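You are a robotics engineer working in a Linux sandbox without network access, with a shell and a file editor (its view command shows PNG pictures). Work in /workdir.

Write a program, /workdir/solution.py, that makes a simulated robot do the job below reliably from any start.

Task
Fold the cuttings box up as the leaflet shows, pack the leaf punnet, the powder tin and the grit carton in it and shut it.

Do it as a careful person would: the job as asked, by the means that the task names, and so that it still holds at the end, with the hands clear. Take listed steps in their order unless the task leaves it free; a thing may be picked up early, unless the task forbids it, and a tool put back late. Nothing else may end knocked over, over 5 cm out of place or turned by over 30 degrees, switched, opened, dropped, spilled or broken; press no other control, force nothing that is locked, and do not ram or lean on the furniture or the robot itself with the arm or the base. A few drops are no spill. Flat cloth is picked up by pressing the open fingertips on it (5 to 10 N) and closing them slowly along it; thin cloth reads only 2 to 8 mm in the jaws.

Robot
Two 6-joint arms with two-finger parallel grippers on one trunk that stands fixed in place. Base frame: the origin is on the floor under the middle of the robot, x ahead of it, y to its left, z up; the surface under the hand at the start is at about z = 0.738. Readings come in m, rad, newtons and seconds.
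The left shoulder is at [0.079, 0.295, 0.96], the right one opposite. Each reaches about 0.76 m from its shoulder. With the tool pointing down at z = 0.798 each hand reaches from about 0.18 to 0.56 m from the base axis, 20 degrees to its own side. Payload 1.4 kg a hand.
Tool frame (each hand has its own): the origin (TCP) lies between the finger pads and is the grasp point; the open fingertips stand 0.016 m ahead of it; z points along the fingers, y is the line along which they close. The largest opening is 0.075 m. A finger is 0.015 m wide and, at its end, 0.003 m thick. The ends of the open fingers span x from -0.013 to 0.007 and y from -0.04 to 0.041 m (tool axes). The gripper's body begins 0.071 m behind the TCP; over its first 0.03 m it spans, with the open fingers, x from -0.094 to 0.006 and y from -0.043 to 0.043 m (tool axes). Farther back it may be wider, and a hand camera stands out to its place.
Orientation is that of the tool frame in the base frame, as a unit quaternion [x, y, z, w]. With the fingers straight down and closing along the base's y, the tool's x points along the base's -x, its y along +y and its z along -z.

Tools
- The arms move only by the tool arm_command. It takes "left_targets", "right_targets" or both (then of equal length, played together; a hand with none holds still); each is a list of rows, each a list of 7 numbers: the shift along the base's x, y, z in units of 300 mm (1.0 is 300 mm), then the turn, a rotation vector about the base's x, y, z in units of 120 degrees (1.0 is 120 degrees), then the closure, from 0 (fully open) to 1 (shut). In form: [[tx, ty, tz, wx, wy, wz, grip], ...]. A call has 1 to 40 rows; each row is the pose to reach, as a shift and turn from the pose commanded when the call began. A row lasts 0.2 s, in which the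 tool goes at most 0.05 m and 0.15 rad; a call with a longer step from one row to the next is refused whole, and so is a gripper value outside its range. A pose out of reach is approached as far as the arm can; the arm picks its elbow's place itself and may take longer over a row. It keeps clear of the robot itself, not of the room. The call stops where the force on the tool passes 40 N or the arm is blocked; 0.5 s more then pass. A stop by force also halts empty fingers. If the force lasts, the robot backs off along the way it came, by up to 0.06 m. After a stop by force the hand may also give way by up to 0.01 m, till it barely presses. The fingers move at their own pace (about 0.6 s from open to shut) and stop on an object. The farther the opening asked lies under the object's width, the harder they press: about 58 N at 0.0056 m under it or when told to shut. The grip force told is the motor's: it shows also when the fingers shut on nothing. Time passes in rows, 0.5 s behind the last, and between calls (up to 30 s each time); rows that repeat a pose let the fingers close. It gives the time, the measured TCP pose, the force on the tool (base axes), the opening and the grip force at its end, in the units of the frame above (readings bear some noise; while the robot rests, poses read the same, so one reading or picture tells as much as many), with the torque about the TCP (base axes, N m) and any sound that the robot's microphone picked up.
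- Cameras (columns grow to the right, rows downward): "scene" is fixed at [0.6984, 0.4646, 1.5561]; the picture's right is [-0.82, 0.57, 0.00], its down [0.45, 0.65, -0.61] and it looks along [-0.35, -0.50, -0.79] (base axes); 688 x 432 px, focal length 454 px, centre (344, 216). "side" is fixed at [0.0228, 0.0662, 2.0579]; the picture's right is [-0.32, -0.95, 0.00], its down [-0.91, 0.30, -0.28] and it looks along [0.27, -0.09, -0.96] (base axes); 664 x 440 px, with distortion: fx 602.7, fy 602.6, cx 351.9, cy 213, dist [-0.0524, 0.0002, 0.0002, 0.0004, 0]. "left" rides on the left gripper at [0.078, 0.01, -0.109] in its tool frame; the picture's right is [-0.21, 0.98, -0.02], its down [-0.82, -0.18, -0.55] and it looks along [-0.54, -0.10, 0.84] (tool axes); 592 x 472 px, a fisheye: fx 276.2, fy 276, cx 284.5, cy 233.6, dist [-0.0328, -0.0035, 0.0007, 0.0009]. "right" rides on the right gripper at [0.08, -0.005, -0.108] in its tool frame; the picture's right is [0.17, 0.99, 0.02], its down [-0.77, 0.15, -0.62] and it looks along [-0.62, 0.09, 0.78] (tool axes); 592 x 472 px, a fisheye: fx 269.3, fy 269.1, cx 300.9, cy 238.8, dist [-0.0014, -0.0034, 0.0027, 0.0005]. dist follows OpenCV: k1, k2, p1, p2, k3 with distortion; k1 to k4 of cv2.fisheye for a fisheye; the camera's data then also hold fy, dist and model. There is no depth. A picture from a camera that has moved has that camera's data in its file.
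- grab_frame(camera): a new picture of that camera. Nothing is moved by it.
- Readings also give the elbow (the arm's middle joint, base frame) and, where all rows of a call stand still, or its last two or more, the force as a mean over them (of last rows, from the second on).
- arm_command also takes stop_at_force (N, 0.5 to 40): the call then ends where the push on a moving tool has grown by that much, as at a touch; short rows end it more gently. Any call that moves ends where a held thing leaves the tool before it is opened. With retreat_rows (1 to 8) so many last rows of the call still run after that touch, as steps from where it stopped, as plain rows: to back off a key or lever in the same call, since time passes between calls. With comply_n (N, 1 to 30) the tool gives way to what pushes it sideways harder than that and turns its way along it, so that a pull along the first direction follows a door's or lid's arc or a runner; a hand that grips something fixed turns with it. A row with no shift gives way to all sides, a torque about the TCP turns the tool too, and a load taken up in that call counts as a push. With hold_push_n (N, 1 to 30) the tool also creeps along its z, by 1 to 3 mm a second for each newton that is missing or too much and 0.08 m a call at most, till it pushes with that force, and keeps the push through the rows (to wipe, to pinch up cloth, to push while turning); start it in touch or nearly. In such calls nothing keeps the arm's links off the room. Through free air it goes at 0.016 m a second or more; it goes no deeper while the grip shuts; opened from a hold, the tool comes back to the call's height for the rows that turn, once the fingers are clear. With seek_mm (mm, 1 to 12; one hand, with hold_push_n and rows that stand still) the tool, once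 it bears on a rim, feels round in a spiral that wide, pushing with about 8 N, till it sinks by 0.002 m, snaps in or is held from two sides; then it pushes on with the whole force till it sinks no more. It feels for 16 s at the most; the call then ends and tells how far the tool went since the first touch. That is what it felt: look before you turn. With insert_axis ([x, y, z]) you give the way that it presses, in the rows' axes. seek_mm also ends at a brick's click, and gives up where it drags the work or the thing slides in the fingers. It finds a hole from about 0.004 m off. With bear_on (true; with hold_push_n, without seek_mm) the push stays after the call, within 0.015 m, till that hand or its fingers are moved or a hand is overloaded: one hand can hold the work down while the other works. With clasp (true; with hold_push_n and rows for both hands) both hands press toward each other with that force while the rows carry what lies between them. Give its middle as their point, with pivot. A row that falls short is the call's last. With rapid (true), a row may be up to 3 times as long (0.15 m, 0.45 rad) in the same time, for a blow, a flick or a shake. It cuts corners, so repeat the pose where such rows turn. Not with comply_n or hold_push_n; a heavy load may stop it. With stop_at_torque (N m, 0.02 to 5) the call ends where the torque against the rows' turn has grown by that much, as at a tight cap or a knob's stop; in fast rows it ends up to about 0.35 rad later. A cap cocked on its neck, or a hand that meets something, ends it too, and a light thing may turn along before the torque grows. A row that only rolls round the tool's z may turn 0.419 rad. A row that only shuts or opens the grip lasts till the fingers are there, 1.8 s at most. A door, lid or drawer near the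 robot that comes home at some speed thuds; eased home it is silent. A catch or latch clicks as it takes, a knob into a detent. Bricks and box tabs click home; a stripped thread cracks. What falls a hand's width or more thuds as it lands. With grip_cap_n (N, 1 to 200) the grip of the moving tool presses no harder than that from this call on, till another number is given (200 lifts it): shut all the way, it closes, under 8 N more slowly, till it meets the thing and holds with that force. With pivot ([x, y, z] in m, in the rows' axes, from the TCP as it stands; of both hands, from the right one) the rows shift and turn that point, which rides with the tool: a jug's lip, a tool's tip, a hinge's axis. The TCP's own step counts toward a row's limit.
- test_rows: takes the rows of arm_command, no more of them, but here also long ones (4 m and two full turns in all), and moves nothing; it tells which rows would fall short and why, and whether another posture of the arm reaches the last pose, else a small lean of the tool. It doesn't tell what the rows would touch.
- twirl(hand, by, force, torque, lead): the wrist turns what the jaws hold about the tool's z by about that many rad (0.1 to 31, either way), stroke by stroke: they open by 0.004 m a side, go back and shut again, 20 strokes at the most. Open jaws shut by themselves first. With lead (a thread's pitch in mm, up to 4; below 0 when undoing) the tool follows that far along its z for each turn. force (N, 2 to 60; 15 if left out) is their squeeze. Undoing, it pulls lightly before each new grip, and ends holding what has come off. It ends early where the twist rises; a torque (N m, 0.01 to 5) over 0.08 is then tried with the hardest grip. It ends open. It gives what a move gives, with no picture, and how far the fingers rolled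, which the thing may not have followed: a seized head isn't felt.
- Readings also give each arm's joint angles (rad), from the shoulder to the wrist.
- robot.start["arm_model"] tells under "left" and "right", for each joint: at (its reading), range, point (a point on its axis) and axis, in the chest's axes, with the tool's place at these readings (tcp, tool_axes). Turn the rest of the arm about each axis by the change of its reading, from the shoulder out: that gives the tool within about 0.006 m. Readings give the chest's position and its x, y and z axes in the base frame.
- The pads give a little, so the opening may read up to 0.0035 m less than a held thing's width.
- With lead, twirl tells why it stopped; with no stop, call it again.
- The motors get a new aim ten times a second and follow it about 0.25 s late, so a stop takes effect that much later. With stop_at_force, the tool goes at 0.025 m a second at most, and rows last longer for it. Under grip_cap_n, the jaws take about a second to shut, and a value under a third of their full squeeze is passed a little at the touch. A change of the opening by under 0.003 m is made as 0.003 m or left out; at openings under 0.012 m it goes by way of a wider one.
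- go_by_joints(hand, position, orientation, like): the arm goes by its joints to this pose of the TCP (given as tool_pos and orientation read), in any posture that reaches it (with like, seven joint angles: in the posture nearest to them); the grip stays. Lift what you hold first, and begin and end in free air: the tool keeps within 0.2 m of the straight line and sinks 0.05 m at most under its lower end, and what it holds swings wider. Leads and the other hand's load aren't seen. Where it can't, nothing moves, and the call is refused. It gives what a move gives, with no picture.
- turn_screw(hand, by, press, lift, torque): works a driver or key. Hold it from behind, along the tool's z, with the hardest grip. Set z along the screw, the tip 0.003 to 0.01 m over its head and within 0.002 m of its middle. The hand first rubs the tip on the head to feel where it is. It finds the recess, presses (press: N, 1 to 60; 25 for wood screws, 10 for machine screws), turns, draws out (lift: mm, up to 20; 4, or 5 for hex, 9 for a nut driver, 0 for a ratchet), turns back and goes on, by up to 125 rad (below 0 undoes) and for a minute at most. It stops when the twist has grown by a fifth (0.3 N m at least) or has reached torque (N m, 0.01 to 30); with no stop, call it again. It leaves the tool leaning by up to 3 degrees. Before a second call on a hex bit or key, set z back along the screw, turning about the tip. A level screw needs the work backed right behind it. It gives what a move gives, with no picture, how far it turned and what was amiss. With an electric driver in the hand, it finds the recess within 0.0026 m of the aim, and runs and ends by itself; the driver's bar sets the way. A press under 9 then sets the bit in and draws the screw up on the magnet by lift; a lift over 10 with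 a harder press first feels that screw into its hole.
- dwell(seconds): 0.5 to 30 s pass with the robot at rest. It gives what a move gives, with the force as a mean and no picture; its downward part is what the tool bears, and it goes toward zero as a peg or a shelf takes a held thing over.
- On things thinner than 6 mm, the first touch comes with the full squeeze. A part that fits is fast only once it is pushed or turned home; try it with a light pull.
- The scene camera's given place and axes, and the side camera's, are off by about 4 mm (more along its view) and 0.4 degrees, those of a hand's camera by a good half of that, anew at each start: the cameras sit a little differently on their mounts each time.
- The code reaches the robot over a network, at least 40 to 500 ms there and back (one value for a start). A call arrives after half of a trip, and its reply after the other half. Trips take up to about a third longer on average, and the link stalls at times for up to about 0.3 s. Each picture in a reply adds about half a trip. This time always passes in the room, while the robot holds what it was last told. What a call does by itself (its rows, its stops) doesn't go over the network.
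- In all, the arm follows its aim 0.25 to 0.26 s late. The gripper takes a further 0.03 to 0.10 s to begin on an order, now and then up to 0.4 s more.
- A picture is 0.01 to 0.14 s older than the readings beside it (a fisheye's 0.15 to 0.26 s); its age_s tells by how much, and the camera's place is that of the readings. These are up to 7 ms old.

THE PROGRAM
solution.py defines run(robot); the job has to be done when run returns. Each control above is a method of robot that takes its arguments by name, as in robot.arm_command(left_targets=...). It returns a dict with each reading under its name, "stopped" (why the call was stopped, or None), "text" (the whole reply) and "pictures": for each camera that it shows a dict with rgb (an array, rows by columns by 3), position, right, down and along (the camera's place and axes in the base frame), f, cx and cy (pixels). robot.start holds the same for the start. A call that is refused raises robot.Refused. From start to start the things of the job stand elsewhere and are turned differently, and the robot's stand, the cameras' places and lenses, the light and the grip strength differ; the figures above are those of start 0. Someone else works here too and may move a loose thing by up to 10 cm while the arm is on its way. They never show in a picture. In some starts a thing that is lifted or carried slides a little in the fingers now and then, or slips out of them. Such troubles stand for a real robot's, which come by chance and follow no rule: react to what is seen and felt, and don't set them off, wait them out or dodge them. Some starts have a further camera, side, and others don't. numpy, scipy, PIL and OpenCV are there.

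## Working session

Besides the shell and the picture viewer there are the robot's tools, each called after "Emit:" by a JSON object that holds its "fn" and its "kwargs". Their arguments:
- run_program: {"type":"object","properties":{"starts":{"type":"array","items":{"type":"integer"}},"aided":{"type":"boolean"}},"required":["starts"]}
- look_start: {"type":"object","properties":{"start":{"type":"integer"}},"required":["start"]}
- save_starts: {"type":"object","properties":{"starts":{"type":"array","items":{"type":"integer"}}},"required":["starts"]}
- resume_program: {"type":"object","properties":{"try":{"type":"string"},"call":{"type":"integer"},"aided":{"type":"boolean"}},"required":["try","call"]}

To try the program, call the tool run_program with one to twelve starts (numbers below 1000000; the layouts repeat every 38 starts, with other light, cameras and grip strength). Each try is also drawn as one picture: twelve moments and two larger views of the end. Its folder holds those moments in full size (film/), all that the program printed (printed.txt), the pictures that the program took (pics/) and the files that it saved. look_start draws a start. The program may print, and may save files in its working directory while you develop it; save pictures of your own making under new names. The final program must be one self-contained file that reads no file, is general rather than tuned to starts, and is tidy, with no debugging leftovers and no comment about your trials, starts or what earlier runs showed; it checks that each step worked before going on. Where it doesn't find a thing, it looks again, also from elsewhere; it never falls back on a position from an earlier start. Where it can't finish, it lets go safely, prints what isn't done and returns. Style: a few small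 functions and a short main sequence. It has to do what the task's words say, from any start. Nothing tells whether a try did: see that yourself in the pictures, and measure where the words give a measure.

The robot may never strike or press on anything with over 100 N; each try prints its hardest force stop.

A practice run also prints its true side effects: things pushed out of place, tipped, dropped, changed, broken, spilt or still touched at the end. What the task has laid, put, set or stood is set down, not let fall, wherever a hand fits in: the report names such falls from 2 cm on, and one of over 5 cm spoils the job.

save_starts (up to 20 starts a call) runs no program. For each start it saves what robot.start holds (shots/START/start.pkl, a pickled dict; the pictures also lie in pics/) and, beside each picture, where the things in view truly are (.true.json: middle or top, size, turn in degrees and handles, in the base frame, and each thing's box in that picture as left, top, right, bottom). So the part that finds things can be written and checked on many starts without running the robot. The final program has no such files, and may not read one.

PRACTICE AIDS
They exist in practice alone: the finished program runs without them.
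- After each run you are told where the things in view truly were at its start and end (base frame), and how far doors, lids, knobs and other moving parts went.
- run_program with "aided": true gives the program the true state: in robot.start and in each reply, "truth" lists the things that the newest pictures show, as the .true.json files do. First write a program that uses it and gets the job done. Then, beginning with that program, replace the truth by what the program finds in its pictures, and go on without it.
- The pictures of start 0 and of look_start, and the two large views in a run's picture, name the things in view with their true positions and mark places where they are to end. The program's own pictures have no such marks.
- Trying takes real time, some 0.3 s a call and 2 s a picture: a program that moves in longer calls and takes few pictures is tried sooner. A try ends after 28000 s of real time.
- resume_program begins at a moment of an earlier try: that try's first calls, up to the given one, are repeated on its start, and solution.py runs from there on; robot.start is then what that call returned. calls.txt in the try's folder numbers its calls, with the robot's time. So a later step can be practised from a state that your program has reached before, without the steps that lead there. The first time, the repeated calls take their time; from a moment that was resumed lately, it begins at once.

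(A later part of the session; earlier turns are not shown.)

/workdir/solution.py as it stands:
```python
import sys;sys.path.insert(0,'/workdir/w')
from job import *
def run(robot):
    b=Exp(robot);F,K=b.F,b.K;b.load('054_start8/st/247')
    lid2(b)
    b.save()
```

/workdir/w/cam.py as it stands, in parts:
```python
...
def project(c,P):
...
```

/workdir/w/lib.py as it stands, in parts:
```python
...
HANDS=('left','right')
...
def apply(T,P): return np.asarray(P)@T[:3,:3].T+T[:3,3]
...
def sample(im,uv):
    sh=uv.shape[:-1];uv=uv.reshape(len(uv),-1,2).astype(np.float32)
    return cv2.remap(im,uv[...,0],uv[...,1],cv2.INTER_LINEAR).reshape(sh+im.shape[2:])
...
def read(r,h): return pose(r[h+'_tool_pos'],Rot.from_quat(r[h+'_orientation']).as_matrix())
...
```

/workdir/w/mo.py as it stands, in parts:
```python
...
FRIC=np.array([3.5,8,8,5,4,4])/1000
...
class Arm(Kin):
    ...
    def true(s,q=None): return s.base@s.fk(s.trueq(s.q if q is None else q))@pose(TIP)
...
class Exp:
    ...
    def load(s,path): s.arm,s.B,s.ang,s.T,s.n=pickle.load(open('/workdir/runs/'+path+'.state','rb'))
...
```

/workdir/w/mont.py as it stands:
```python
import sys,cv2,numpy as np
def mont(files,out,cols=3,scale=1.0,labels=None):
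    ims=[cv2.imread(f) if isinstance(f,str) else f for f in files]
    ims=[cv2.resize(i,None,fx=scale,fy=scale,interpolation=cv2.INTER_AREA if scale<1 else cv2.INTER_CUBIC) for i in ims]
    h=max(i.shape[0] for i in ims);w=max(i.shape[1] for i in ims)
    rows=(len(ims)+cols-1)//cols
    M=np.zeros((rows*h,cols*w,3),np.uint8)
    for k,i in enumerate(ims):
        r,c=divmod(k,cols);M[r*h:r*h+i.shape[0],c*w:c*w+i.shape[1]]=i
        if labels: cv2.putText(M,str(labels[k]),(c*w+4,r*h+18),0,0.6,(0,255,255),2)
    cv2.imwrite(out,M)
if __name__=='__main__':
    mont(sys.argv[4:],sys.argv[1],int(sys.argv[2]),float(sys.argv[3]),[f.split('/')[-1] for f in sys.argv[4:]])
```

View /tmp/m.png

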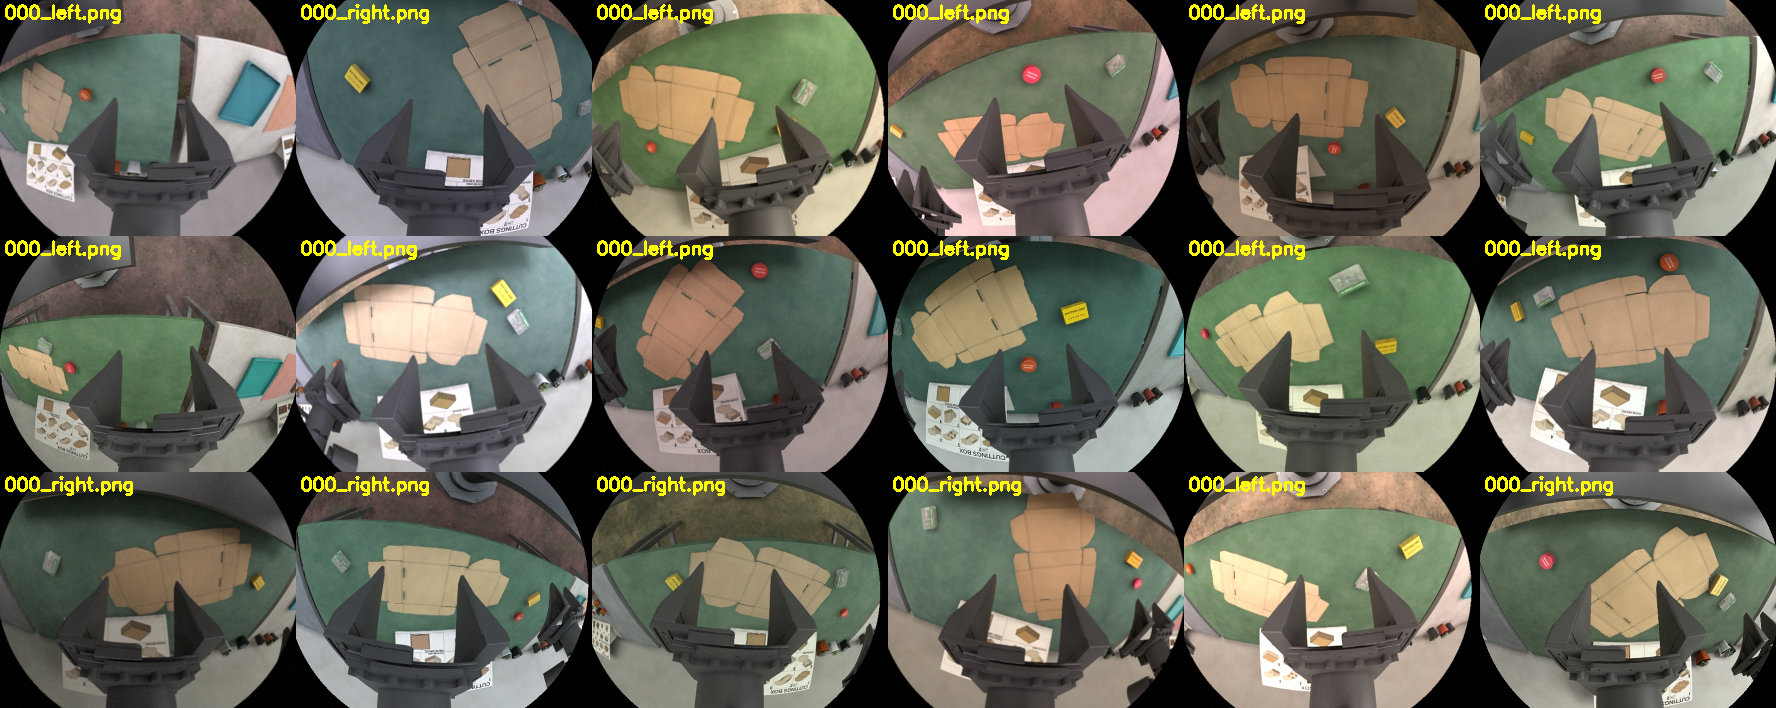

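```bash
cd /workdir/w && cat > /tmp/s.py <<'E'
import sys,glob;sys.path.insert(0,'/workdir/w')
from mo import *
print(max(np.abs(np.array(load(s)[0]['chest axes'])-np.eye(3)).max() for s in range(38)))
for st in(8,23):
  for h in HANDS:
    E=[];D=[]
    for f in glob.glob(f'/workdir/runs/0[345]*_start{st}/log.pkl'):
        if int(f.split('/')[3][:3])<33: continue
        for hh,e,d,p in pickle.load(open(f,'rb')).get('fr',[]):
            if hh==h and not p.any(): E.append(e);D.append(d)
    E=np.array(E)*1000;D=np.array(D)
    print(st,h,len(E))
    for j in range(6): print('   j',j+1,[(s,np.percentile(E[D[:,j]*s>.9,j],[10,50,90]).round(1).tolist()) for s in(1,-1)])
L=pickle.load(open('/workdir/runs/047_start8/log.pkl','rb'))
print({k:v for k,v in L['log'][0]['r'].items() if k not in('truth',)})
print({k:v for k,v in L['log'][1]['pic'].items() if k!='rgb'})
E
python /tmp/s.py; cat cal1.py; grep -n "go(\|for " /workdir/runs/004_start8/solution.py | head -20; cat /workdir/runs/004_start8/solution.py
```

```text
0.0005
8 left 179
   j 1 [(1, [-14.1, 0.2, 3.2]), (-1, [-5.1, -2.4, 0.2])]
   j 2 [(1, [-2.8, 2.4, 6.7]), (-1, [-8.3, -3.8, 0.6])]
   j 3 [(1, [1.8, 7.2, 13.3]), (-1, [-9.8, -4.2, 2.0])]
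   j 4 [(1, [-3.2, 3.7, 13.7]), (-1, [-16.3, -3.6, 2.8])]
   j 5 [(1, [-1.0, 1.7, 30.1]), (-1, [-7.5, -3.1, 0.7])]
   j 6 [(1, [-3.1, 1.0, 6.9]), (-1, [-7.0, -2.9, 1.4])]
8 right 224
   j 1 [(1, [-2.7, 1.2, 4.2]), (-1, [-4.9, -2.3, 0.3])]
   j 2 [(1, [-2.4, 3.1, 7.7]), (-1, [-8.0, -2.4, 2.4])]
   j 3 [(1, [-1.3, 4.8, 13.6]), (-1, [-10.5, -6.4, 0.1])]
   j 4 [(1, [-0.0, 6.1, 12.7]), (-1, [-17.9, -4.8, 2.9])]
   j 5 [(1, [-5.0, 2.7, 17.9]), (-1, [-7.1, -3.5, 0.7])]
   j 6 [(1, [-1.8, 3.4, 7.1]), (-1, [-7.1, -3.6, 0.2])]
23 left 142
   j 1 [(1, [-8.5, 1.4, 6.9]), (-1, [-4.7, -1.6, 2.8])]
   j 2 [(1, [-5.3, 2.6, 9.3]), (-1, [-8.8, -3.0, 2.1])]
   j 3 [(1, [-1.5, 6.1, 16.9]), (-1, [-11.4, -6.7, -0.5])]
   j 4 [(1, [-3.2, 4.1, 12.2]), (-1, [-25.9, -8.3, 0.4])]
   j 5 [(1, [-0.2, 3.6, 31.2]), (-1, [-10.4, -2.3, 2.6])]
   j 6 [(1, [-2.7, 2.5, 7.9]), (-1, [-6.5, -1.8, 2.3])]
23 right 99
   j 1 [(1, [-21.5, 0.2, 3.7]), (-1, [-6.4, -2.2, 1.2])]
   j 2 [(1, [-5.0, 1.3, 7.0]), (-1, [-9.1, -4.4, 0.0])]
   j 3 [(1, [3.5, 7.8, 16.4]), (-1, [-7.3, -1.3, 9.3])]
   j 4 [(1, [-3.7, 3.1, 17.9]), (-1, [-19.1, -6.8, -0.2])]
   j 5 [(1, [0.7, 4.1, 53.1]), (-1, [-7.4, -3.5, 5.3])]
   j 6 [(1, [-2.2, 4.6, 8.0]), (-1, [-4.5, -1.9, 2.3])]
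{'stopped': None, 'text': "clock: 426.5\nleft_tool_pos: [0.3668, 0.2278, 0.8256]\nleft_orientation: [-0.007, 1.0, 0.001, -0.025]\nleft_contact_force: [0.9, -0.4, -1.8]\nleft_ft_torque: [0.02, -0.03, 0.04]\nleft_width: 0.0561\nleft_grasp_force: 0.1\nleft_joint angles: [0.197, 0.52, 0.0, 1.813, 0.857, 1.562, 0.211]\nleft_elbow: [0.208, 0.27, 1.1891]\nright_tool_pos: [0.3795, -0.2529, 0.884]\nright_orientation: [-0.261, 0.965, 0.004, 0.02]\nright_contact_force: [1.0, 0.7, -0.3]\nright_ft_torque: [-0.02, -0.04, -0.02]\nright_width: 0.0283\nright_grasp_force: 0.1\nright_joint angles: [0.187, 0.37, 0.0, 1.765, 0.969, 1.56, -0.34]\nright_elbow: [0.1739, -0.2791, 1.206]\nleft joints allow a turn about the tool's z of: [2.269, -1.92]\nchest position: [-0.0001, 0.0, 0.96]\nchest axes: [[1.0, 0.0, 0.0], [0.0, 1.0, 0.0], [0.0, 0.0, 1.0]]", 'clock': 426.5, 'left_tool_pos': [0.3668, 0.2278, 0.8256], 'left_orientation': [-0.007, 1.0, 0.001, -0.025], 'left_contact_force': [0.9, -0.4, -1.8], 'left_ft_torque': [0.02, -0.03, 0.04], 'left_width': 0.0561, 'left_grasp_force': 0.1, 'left_joint angles': [0.197, 0.52, 0.0, 1.813, 0.857, 1.562, 0.211], 'left_elbow': [0.208, 0.27, 1.1891], 'right_tool_pos': [0.3795, -0.2529, 0.884], 'right_orientation': [-0.261, 0.965, 0.004, 0.02], 'right_contact_force': [1.0, 0.7, -0.3], 'right_ft_torque': [-0.02, -0.04, -0.02], 'right_width': 0.0283, 'right_grasp_force': 0.1, 'right_joint angles': [0.187, 0.37, 0.0, 1.765, 0.969, 1.56, -0.34], 'right_elbow': [0.1739, -0.2791, 1.206], "left joints allow a turn about the tool's z of": [2.269, -1.92], 'chest position': [-0.0001, 0.0, 0.96], 'chest axes': [[1.0, 0.0, 0.0], [0.0, 1.0, 0.0], [0.0, 0.0, 1.0]]}
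{'position': array([0.2881, 0.2399, 0.9386]), 'right': array([ 0.0035,  1.    , -0.0079]), 'down': array([0.8488, 0.0012, 0.5287]), 'along': array([ 0.5287, -0.0086, -0.8487]), 'f': 277.0, 'cx': 291.6, 'cy': 224.1, 'fy': 276.8, 'dist': array([-0.0651,  0.0156,  0.0041,  0.0013]), 'model': 'fisheye', 'age_s': 0.166}
from lib import *
from cam import load,boxframe
import sys
np.set_printoptions(suppress=True,linewidth=200)
from mont import mont
out={}
for s in(0,8,23):
    L=pickle.load(open(f'/workdir/runs/004_start{s}/log.pkl','rb'));d,T=load(s);c,R=boxframe(T);B=pose(c,R)
    ims=[]
    for e in L['log']:
        h=e['cam'];K=Kin(L['start'],h);C0=campose(e['pic']);Tr=read(e['r'],h);q=np.array(e['r'][h+'_joint angles'])[J]
        dbg={};C,n,sd=fit_flat(e['pic'],inv(B)@C0,dbg=dbg)
        Tt=B@C@inv(C0)@Tr
        dq=K.ik(Tt,q)-K.ik(Tr,q)
        if n>90:
            out.setdefault((s,h),[]).append((q,Tr,Tt,n,dbg))
            if s==0: print(s,h,n,round(sd,2),(gap(Tr,Tt)*[1e3,1e3,1e3,57.3,57.3,57.3]).round(1),np.degrees(dq).round(1),q.round(1))
        if dbg:
            im=e['pic']['rgb'][...,::-1].copy()
            for u,o,r in zip(dbg['uv'],dbg['ok'],dbg['res']): cv2.circle(im,tuple(int(x) for x in u),1,(0,255,0) if o and abs(r)<1.5 else (0,0,255),-1)
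            ims.append(im)
    if s==0: mont(ims[::5][:8],'a.png',4,0.7)
pickle.dump(out,open('cal1.pkl','wb'))
7:    b.play({h:[park[h]] for h in HANDS},0.24,grip={'left':1,'right':1})
8:    for h,sg in(('left',1),('right',-1)):
import sys;sys.path.insert(0,'/workdir/w')
from lib import *
def run(robot):
    b=Bot(robot);rng=np.random.default_rng(1)
    c=np.array(things(robot.start['truth'])['cuttings box']['centre'])
    park={'left':pose([0.25,0.4,1.0],aim(0,0,20)),'right':pose([0.25,-0.4,1.0],aim(0,0,-20))}
    b.play({h:[park[h]] for h in HANDS},0.24,grip={'left':1,'right':1})
    for h,sg in(('left',1),('right',-1)):
        K=Kin(robot.start,h);k=0
        while k<22:
            T=pose([rng.uniform(.28,.48),rng.uniform(-.1,.15)*sg,c[2]+rng.uniform(.04,.12)],aim(rng.uniform(-180,180),rng.uniform(0,45),-sg*40+rng.uniform(-100,100)))
            q=K.ik(T,b.q(h))
            if np.abs(gap(K.fk(q),T)).max()>1e-3 or (q<K.range[:,0]+.1).any() or (q>K.range[:,1]-.1).any() or apply(T,[.1,0,-.1])[2]<c[2]+.09: continue
            b.play({h:[T]},0.24,hold=2);b.pic(h);k+=1
            b.say(h,(gap(T,read(b.r,h))*1000).round(1),(gap(K.fk(b.q(h)),read(b.r,h))*1000).round(1),b.r[h+'_contact_force'])
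        b.play({h:[park[h]]},0.24)
    b.save()
```

```bash
cd /workdir/w && cat > /tmp/s.py <<'E'
import sys;sys.path.insert(0,'/workdir/w')
from lib import *
from cam import *
from mont import mont
np.set_printoptions(suppress=True,linewidth=200,precision=2)
D={};ims=[]
for s in range(38):
    d,T=load(s)
    for h in HANDS:
        c=d['pictures'][h];tr={t['name']:t for t in json.load(open(f'/workdir/shots/{s}/pics/000_{h}.true.json'))['things']}
        im=np.log(cv2.GaussianBlur(c['rgb'].astype(np.float32),(0,0),1)+4);f=np.dstack([im[...,0]-im[...,1],im[...,1]-im[...,2],im[...,1]])
        uv=project(c,apply(read(d,h),[(0,y,z) for y in np.linspace(-.03,.03,15) for z in np.linspace(-.075,-.095,6)]))
        w=np.median(sample(f,uv[:,None])[:,0],0);D.setdefault('grip',[]).append(w);w[2]=0;f=f-w
        g=f[(f[...,0]<-.12)&(f[...,2]>3.3)];D.setdefault('table',[]).append(np.median(g,0))
        for n in('leaf punnet','powder tin','grit carton','cuttings box lid'):
            if n in tr:
                k=[k for k in tr[n] if 'box' in k or 'pix' in k][0];l,t,r,b=tr[n][k]
                if min(r-l,b-t)<18: continue
                v=f[int(t+(b-t)*.3):int(b-(b-t)*.3)+1,int(l+(r-l)*.3):int(r-(r-l)*.3)+1].reshape(-1,3);D.setdefault(n,[]).append(np.median(v,0))
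        if s%2==0 and h=='left':
            m=f[...,2]>3.2;H=np.histogram2d(f[m][:,1],f[m][:,0],(250,200),[(-.8,1.7),(-.8,1.2)])[0][::-1]
            H=cv2.applyColorMap(np.clip(np.log1p(H)*50,0,255).astype(np.uint8),cv2.COLORMAP_INFERNO);H[170,:]=90;H[:,80]=90;H[120,:]=60;H[:,130]=60;ims.append(H)
print(c['rgb'].shape,uv.min(0),uv.max(0))
for n,v in D.items(): print(n,len(v),np.percentile(v,[0,5,20,50,80,95,100],axis=0).T.round(2).tolist())
mont(ims[:18],'/tmp/m.png',6,1.2)
E
python /tmp/s.py
```

```text
Traceback (most recent call last):
  File "/tmp/s.py", line 17, in <module>
    k=[k for k in tr[n] if 'box' in k or 'pix' in k][0];l,t,r,b=tr[n][k]
      ~~~~~~~~~~~~~~~~~~~~~~~~~~~~~~~~~~~~~~~~~~~~~~^^^
IndexError: list index out of range
```

View /tmp/m.png

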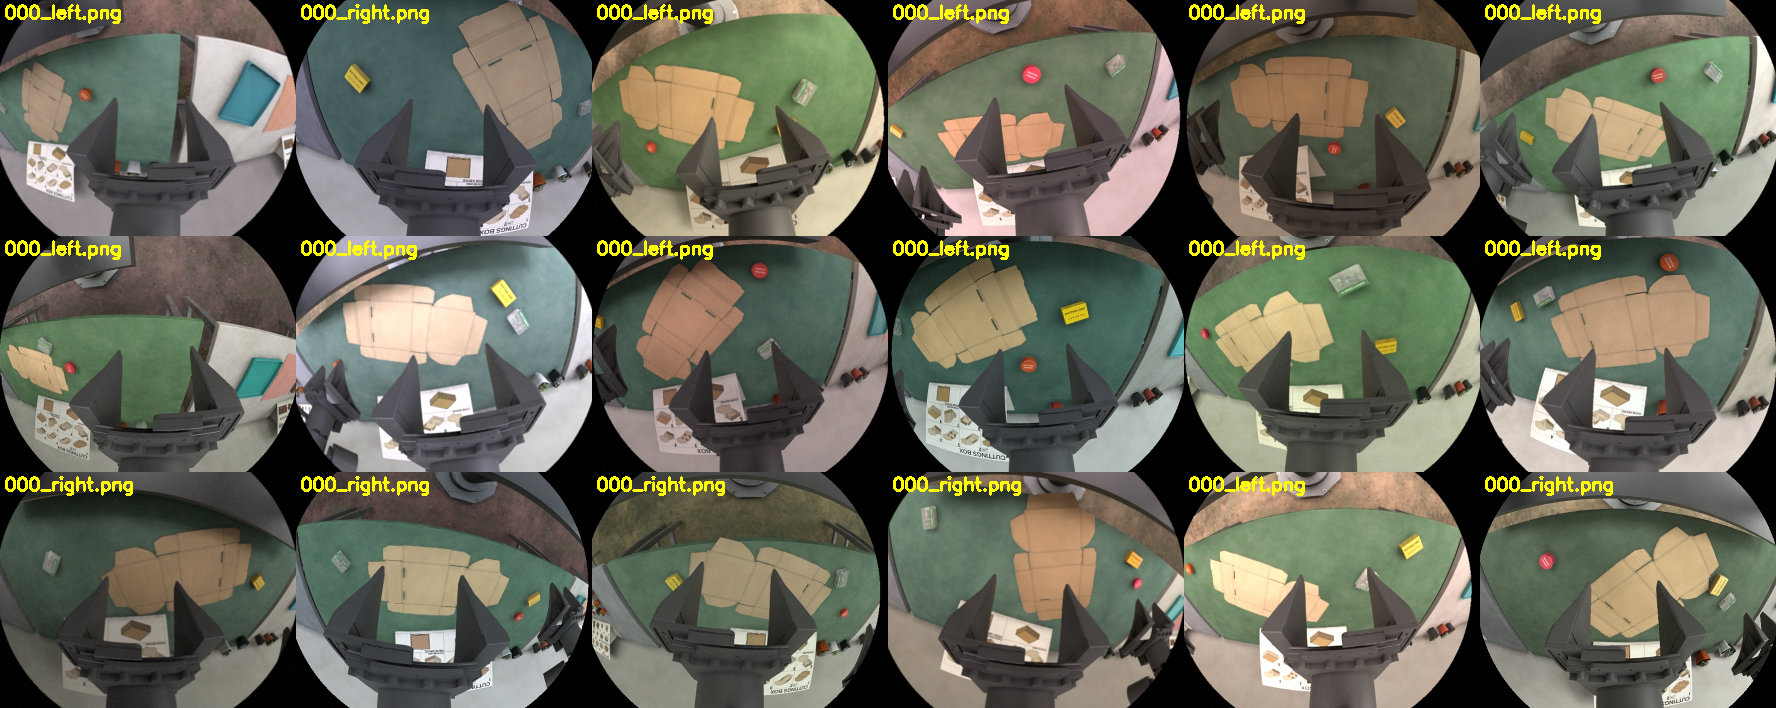

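```bash
cd /workdir/w && python - <<'E'
import json
j=json.load(open('/workdir/shots/3/pics/000_left.true.json'));print(j.keys());print([t for t in j['things'] if 'punnet' in t['name']])
E
```

```text
dict_keys(['time_s', 'things'])
[{'name': 'leaf punnet', 'centre': [0.406, 0.365, 0.741], 'size': [0.069, 0.049, 0.021], 'yaw': -32.0, 'tilt': 0, 'foot_top_z': [0.731, 0.752], 'box': [398, 155, 455, 213]}]
```

```bash
cd /workdir/w && sed -i "s/if n in tr:/if n in tr and 'box' in tr[n]:/" /tmp/s.py && python /tmp/s.py
```

```text
(472, 592, 3) [169.21 319.66] [372.23 400.86]
grip 76 [[-0.06, -0.04, -0.01, 0.05, 0.1, 0.15, 0.22], [-0.1, -0.06, -0.04, 0.0, 0.05, 0.1, 0.11], [0.0, 0.0, 0.0, 0.0, 0.0, 0.0, 0.0]]
table 76 [[-0.32, -0.29, -0.27, -0.24, -0.2, -0.18, -0.17], [0.08, 0.09, 0.11, 0.15, 0.2, 0.27, 0.32], [4.34, 4.5, 4.57, 4.72, 4.88, 4.97, 5.09]]
leaf punnet 72 [[nan, nan, nan, nan, nan, nan, nan], [nan, nan, nan, nan, nan, nan, nan], [nan, nan, nan, nan, nan, nan, nan]]
powder tin 65 [[nan, nan, nan, nan, nan, nan, nan], [nan, nan, nan, nan, nan, nan, nan], [nan, nan, nan, nan, nan, nan, nan]]
grit carton 68 [[-0.12, -0.02, 0.08, 0.13, 0.19, 0.22, 0.27], [0.13, 0.41, 0.66, 0.84, 1.14, 1.47, 1.91], [3.99, 4.89, 5.01, 5.15, 5.32, 5.51, 5.55]]
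cuttings box lid 72 [[-0.03, 0.05, 0.12, 0.14, 0.17, 0.19, 0.21], [0.05, 0.16, 0.21, 0.25, 0.28, 0.34, 0.37], [3.88, 4.68, 4.9, 5.02, 5.15, 5.23, 5.4]]
numpy/_core/fromnumeric.py:3860: RuntimeWarning: Mean of empty slice.
  return _methods._mean(a, axis=axis, dtype=dtype,
numpy/_core/_methods.py:136: RuntimeWarning: invalid value encountered in divide
  ret = um.true_divide(
```

View /tmp/m.png

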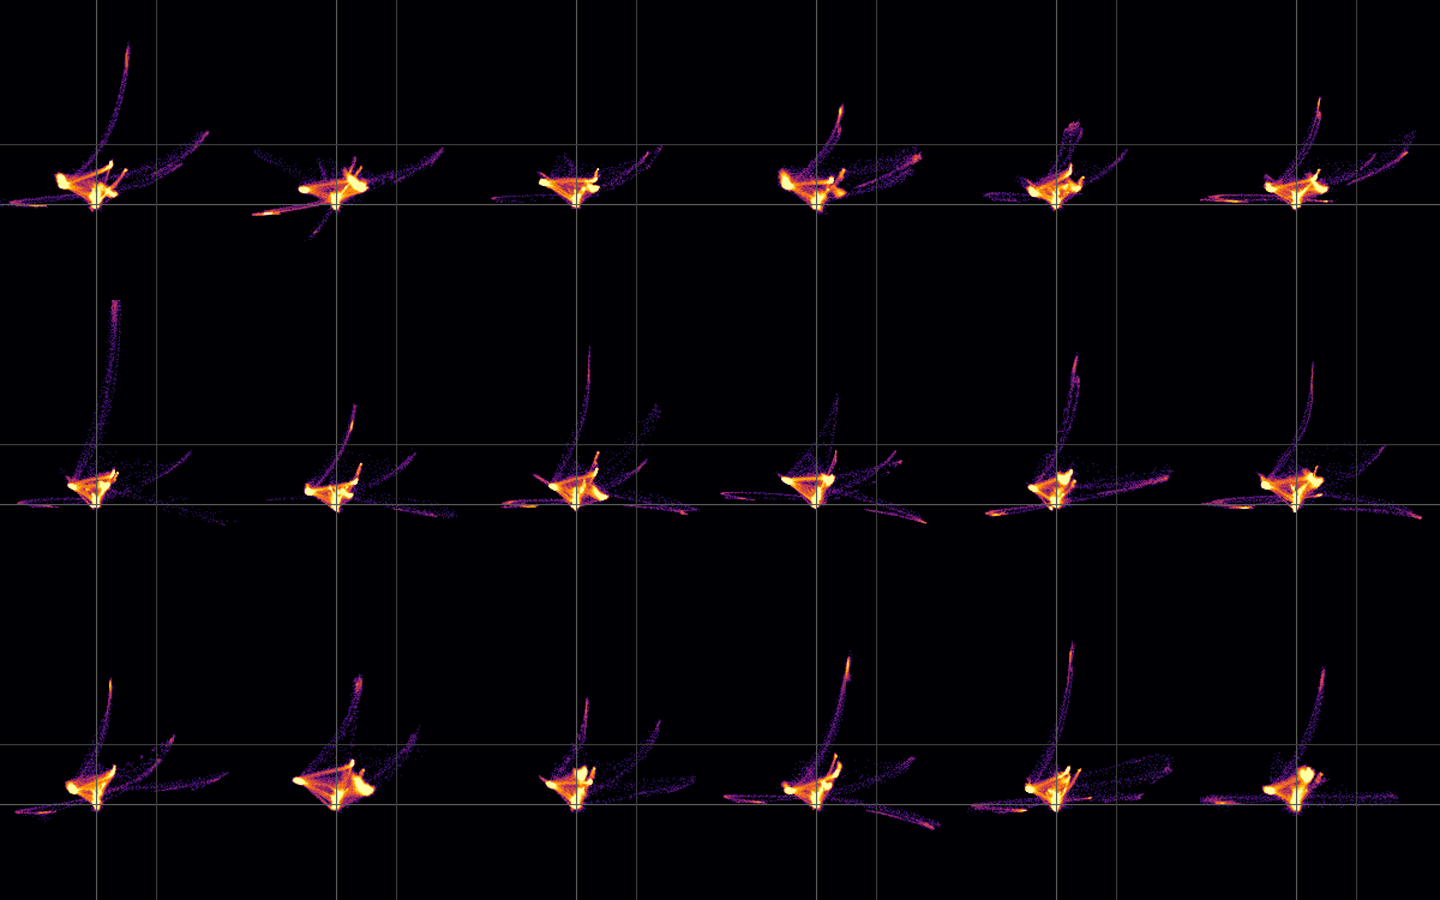

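```bash
cd /workdir
for n in 042 046; do ./lg $n 130 | grep -v "box \["; done; ./lg 037 130 | grep -v "box \[" | sed -n '1,200p' | awk '/start8/{f=1} f' | head -48
```

```text
== runs/042_start8/log.txt
100 edge r want [ 0 -173 4] off [ 3 1 -2] F [-4 -2 0] w 42.0 
101 under r want [ 0 -168 19] off [2 2 2] F [-1 -2 -1] w 42.1 front=5 top=3 inner=20
102 lift r want [ 0 -141 62] off [ 2 -1 1] F [ 0 -1 -1] w 42.1 front=23 top=9 inner=29
103 lift r want [ 0 -92 74] off [1 0 1] F [-1 -2 1] w 42.1 front=63 top=7 inner=26 fearL=85 fearR=85
104 lift r want [ 0 -60 72] off [1 0 0] F [ 1 -2 2] w 42.1 front=90 inner=22 fearL=91 sideL=83 fearR=91 sideR=83
105 bend125 r want [ 0 -56 71] off [ 1 3 -1] F [-1 -5 5] w 42.1 front=92 top=13 inner=30 fearL=106 fearR=106
106 bend145 r want [ 0 -51 66] off [2 1 0] F [ 1 -4 7] w 42.0 top=22 inner=34 fearL=108 fearR=109
107 bend165 r want [ 0 -48 59] off [1 1 0] F [ 5 -6 9] w 41.9 top=44 fearL=106 fearR=107
108 bend185 r want [ 0 -47 51] off [ 0 -2 5] F [-3 2 10] w 41.9 top=53 fearL=102 fearR=102
MARK fbend 111
112 bend205 r want [ 0 -44 44] off [ 0 -6 9] F [ 1 1 12] w 41.7 front=91 top=59 sideL=84
113 bend225 r want [ 0 -48 37] off [ 0 -10 12] F [ 2 3 13] w 41.6 front=82 top=75 fearL=89 sideL=87 fearR=89 sideR=87
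114 bend245 r want [ 0 -55 33] off [ 1 -4 16] F [ 1 6 13] w 41.4 top=76
118 back r want [ 0 -50 115] off [-2 -1 3] F [ 0 0 -2] w 42.0 front=52 top=42 inner=17 fearL=84 sideL=84 fearR=84 sideR=86
MARK flift 121
MARK front 121
== runs/046_start8/log.txt
123 fork r want [ 0 -100 36] off [2 1 1] F [4 0 2] w 50.0 front=62 top=43 fearR=85 sideR=85
124 fork r want [ 0 -79 33] off [1 1 1] F [-2 -1 0] w 50.1 front=76 top=49 inner=18 fearL=87 sideL=83 fearR=87
125 over r want [ 0 -38 56] off [2 1 1] F [ 5 -2 2] w 45.2 front=83 top=67 inner=26 fearL=95 fearR=91
126 over r want [ 0 -37 43] off [ 2 2 -2] F [ 1 -1 3] w 39.3 front=91 top=81 inner=32 fearL=94 sideL=88 fearR=94 sideR=88
127 over r want [ 0 -37 30] off [ 2 3 -2] F [ 3 -3 4] w 36.4 top=97 inner=34 fearL=92 sideL=90 fearR=92 sideR=90
128 down r want [ 0 -42 16] off [1 3 1] F [ 3 -1 4] w 37.7 top=98 inner=48 fearL=91 fearR=91
132 lock r want [ 0 -52 15] off [0 1 4] F [0 2 3] w 28.4 top=96 inner=61
133 lock r want [ 0 -61 15] off [1 1 7] F [-4 0 3] w 12.5 top=69 inner=111
134 lock r want [ 0 -61 17] off [ 0 -1 6] F [-2 0 2] w 8.7 top=68 inner=112 fearL=90
138 more r want [ 0 -61 17] off [ 0 -1 6] F [-1 1 3] w 8.3 
 call 139 ['heard: click, click']
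139 less r want [ 0 -61 17] off [ 0 -2 3] F [-3 3 10] w 9.2 front=90 top=80 inner=100
140 free r want [ 0 -80 80] off [-2 0 2] F [-5 2 -2] w 28.3 inner=99
MARK front 147
== runs/037_start8/log.txt
2 drag r want [ -2 -101 3] off [ 3 -4 0] F [-1 2 4] w 0.0 
2 drag l want [-40 136 3] off [3 3 0] F [4 4 7] w 0.0 
MARK drag 10
12 shut r want [ 88 -20 2] off [ 2 -1 -4] F [ 5 1 23] w 52.5 
13 nip1 r want [ 76 -20 3] off [ 0 -1 -4] F [ 5 0 24] w 51.8 sideL=18
14 nip2 r want [ 76 -20 3] off [ 0 -2 -5] F [ 4 1 24] w 47.0 sideL=28
15 free r want [ 76 -20 73] off [ 1 -1 0] F [-1 0 -2] w 64.1 sideL=8
18 shut r want [-88 -20 2] off [ 4 4 -8] F [-6 1 22] w 56.1 
19 nip1 r want [-76 -20 3] off [ 9 2 -8] F [-6 2 22] w 55.2 sideR=19
20 nip2 r want [-76 -20 3] off [11 2 -9] F [-5 1 22] w 54.5 sideR=29
21 free r want [-76 -20 73] off [ 1 -2 -3] F [12 -7 0] w 63.6 sideR=12
MARK nipped 22
25 hold l want [ 0 45 3] off [ 9 6 -5] F [ 1 2 26] w 0.0 
27 edge r want [-127 -40 2] off [-4 1 0] F [-5 1 -1] w 48.7 sideR=14
28 up35 r want [-123 -40 19] off [1 1 0] F [-4 -1 -2] w 48.9 sideR=33
29 up80 r want [-86 -40 41] off [1 1 1] F [-6 0 -1] w 48.9 sideR=84
30 on125 r want [-60 -40 35] off [10 0 -4] F [-2 -1 1] w 48.9 sideR=134
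32 over r want [-49 -40 25] off [6 0 0] F [-6 1 7] w 49.0 fearR=-21 sideR=144 bearR=-21
33 free r want [-94 -40 72] off [-1 0 2] F [1 0 0] w 48.6 fearR=-9 sideR=85 bearR=-9
37 edge r want [125 -40 3] off [ 4 0 -1] F [ 4 -1 2] w 48.7 
38 up35 r want [121 -40 19] off [-1 -2 0] F [ 0 0 -3] w 48.9 sideL=29
39 up80 r want [ 93 -40 40] off [ 5 -1 0] F [ 6 -4 2] w 48.9 sideL=66
40 on125 r want [ 60 -40 35] off [-3 0 -1] F [ 7 -1 1] w 48.9 sideL=125
42 over r want [ 49 -40 25] off [-1 -1 0] F [6 0 9] w 48.9 fearL=-15 sideL=142 bearL=-15
43 free r want [ 94 -40 72] off [-1 1 2] F [ 3 -3 -1] w 48.6 fearL=-2 sideL=84 bearL=-1
MARK sides 45
48 hold l want [ 0 145 3] off [7 4 0] F [ 1 1 24] w 0.0 
50 pinch r want [ -84 -112 30] off [ 1 -1 0] F [ 6 -3 1] w 20.7 fearR=-6
51 ear45 r want [-49 -99 30] off [0 1 1] F [ 5 -4 1] w 2.5 fearR=44 sideR=90
52 ear90 r want [-36 -66 30] off [0 0 1] F [ 3 -1 2] w 2.5 fearR=89
53 ear r want [-54 -29 30] off [0 1 1] F [0 0 1] w 2.5 fearR=143
54 free r want [-36 -69 70] off [-2 -1 2] F [ 2 -1 -1] w 15.5 fearR=83 sideR=85
56 pinch r want [ 71 -111 30] off [ 2 -2 -1] F [-3 0 -1] w 20.9 fearL=7
57 ear45 r want [ 49 -99 30] off [ 1 -1 -1] F [ 2 -1 0] w 2.5 fearL=45 sideL=89
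58 ear90 r want [ 36 -66 30] off [ 0 1 -1] F [ 2 -2 0] w 2.5 fearL=90
59 ear r want [ 54 -29 30] off [ 0 2 -1] F [ 0 1 -1] w 2.7 lid=2 back=-2 fearL=143
60 free r want [ 36 -69 70] off [-1 -1 2] F [ 2 0 -2] w 15.5 lid=0 back=-0 fearL=84 sideL=84
67 hold r want [ 0 -95 3] off [ 3 -3 -6] F [-2 1 24] w 0.0 
69 pinch l want [-84 112 30] off [ 2 -1 1] F [7 5 0] w 21.1 bearR=-6
70 ear45 l want [-49 99 30] off [-1 -2 0] F [-4 -2 0] w 2.5 sideR=90 bearR=44
71 ear90 l want [-36 66 30] off [-2 1 0] F [-9 -7 0] w 2.5 bearR=90
72 ear l want [-54 29 30] off [-1 0 0] F [-2 -1 0] w 2.5 bearR=143
73 free l want [-36 69 70] off [0 0 2] F [ 7 5 -2] w 15.5 sideR=86 bearR=84
75 pinch l want [ 71 111 30] off [ 2 2 -1] F [5 2 1] w 20.7 bearL=6
76 ear45 l want [49 99 30] off [0 1 0] F [2 3 0] w 2.5 sideL=89 bearL=44
77 ear90 l want [36 66 30] off [ 0 -1 0] F [ 3 3 -1] w 2.5 bearL=90
78 ear l want [54 29 30] off [ 0 -3 -1] F [-1 -2 -1] w 2.5 bearL=143
```

```bash
cd /workdir; ls; ls w; wc -l w/*.py
```

```text
lg
pics
runs
shots
solution.py
start0
w
__pycache__
a.png
b.png
cal1.pkl
cal1.py
cal2.py
cal_0_left.npy
cal_0_right.npy
cal_23_left.npy
cal_23_right.npy
cal_8_left.npy
cal_8_right.npy
cam.py
dr
dry.py
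exp.py
fr.py
geo.py
geo2.py
job.py
job_056.py
kp.py
lib.py
log.txt
mo.py
mo_056.py
mont.py
survey.py
t.py
tipshape.py
top.py
   23 w/cal1.py
   34 w/cal2.py
   29 w/cam.py
   67 w/dry.py
   52 w/exp.py
   13 w/fr.py
   23 w/geo.py
   12 w/geo2.py
  175 w/job.py
  175 w/job_056.py
   13 w/kp.py
  148 w/lib.py
  109 w/mo.py
  109 w/mo_056.py
   13 w/mont.py
   12 w/survey.py
    4 w/t.py
   16 w/tipshape.py
   18 w/top.py
 1045 total
```

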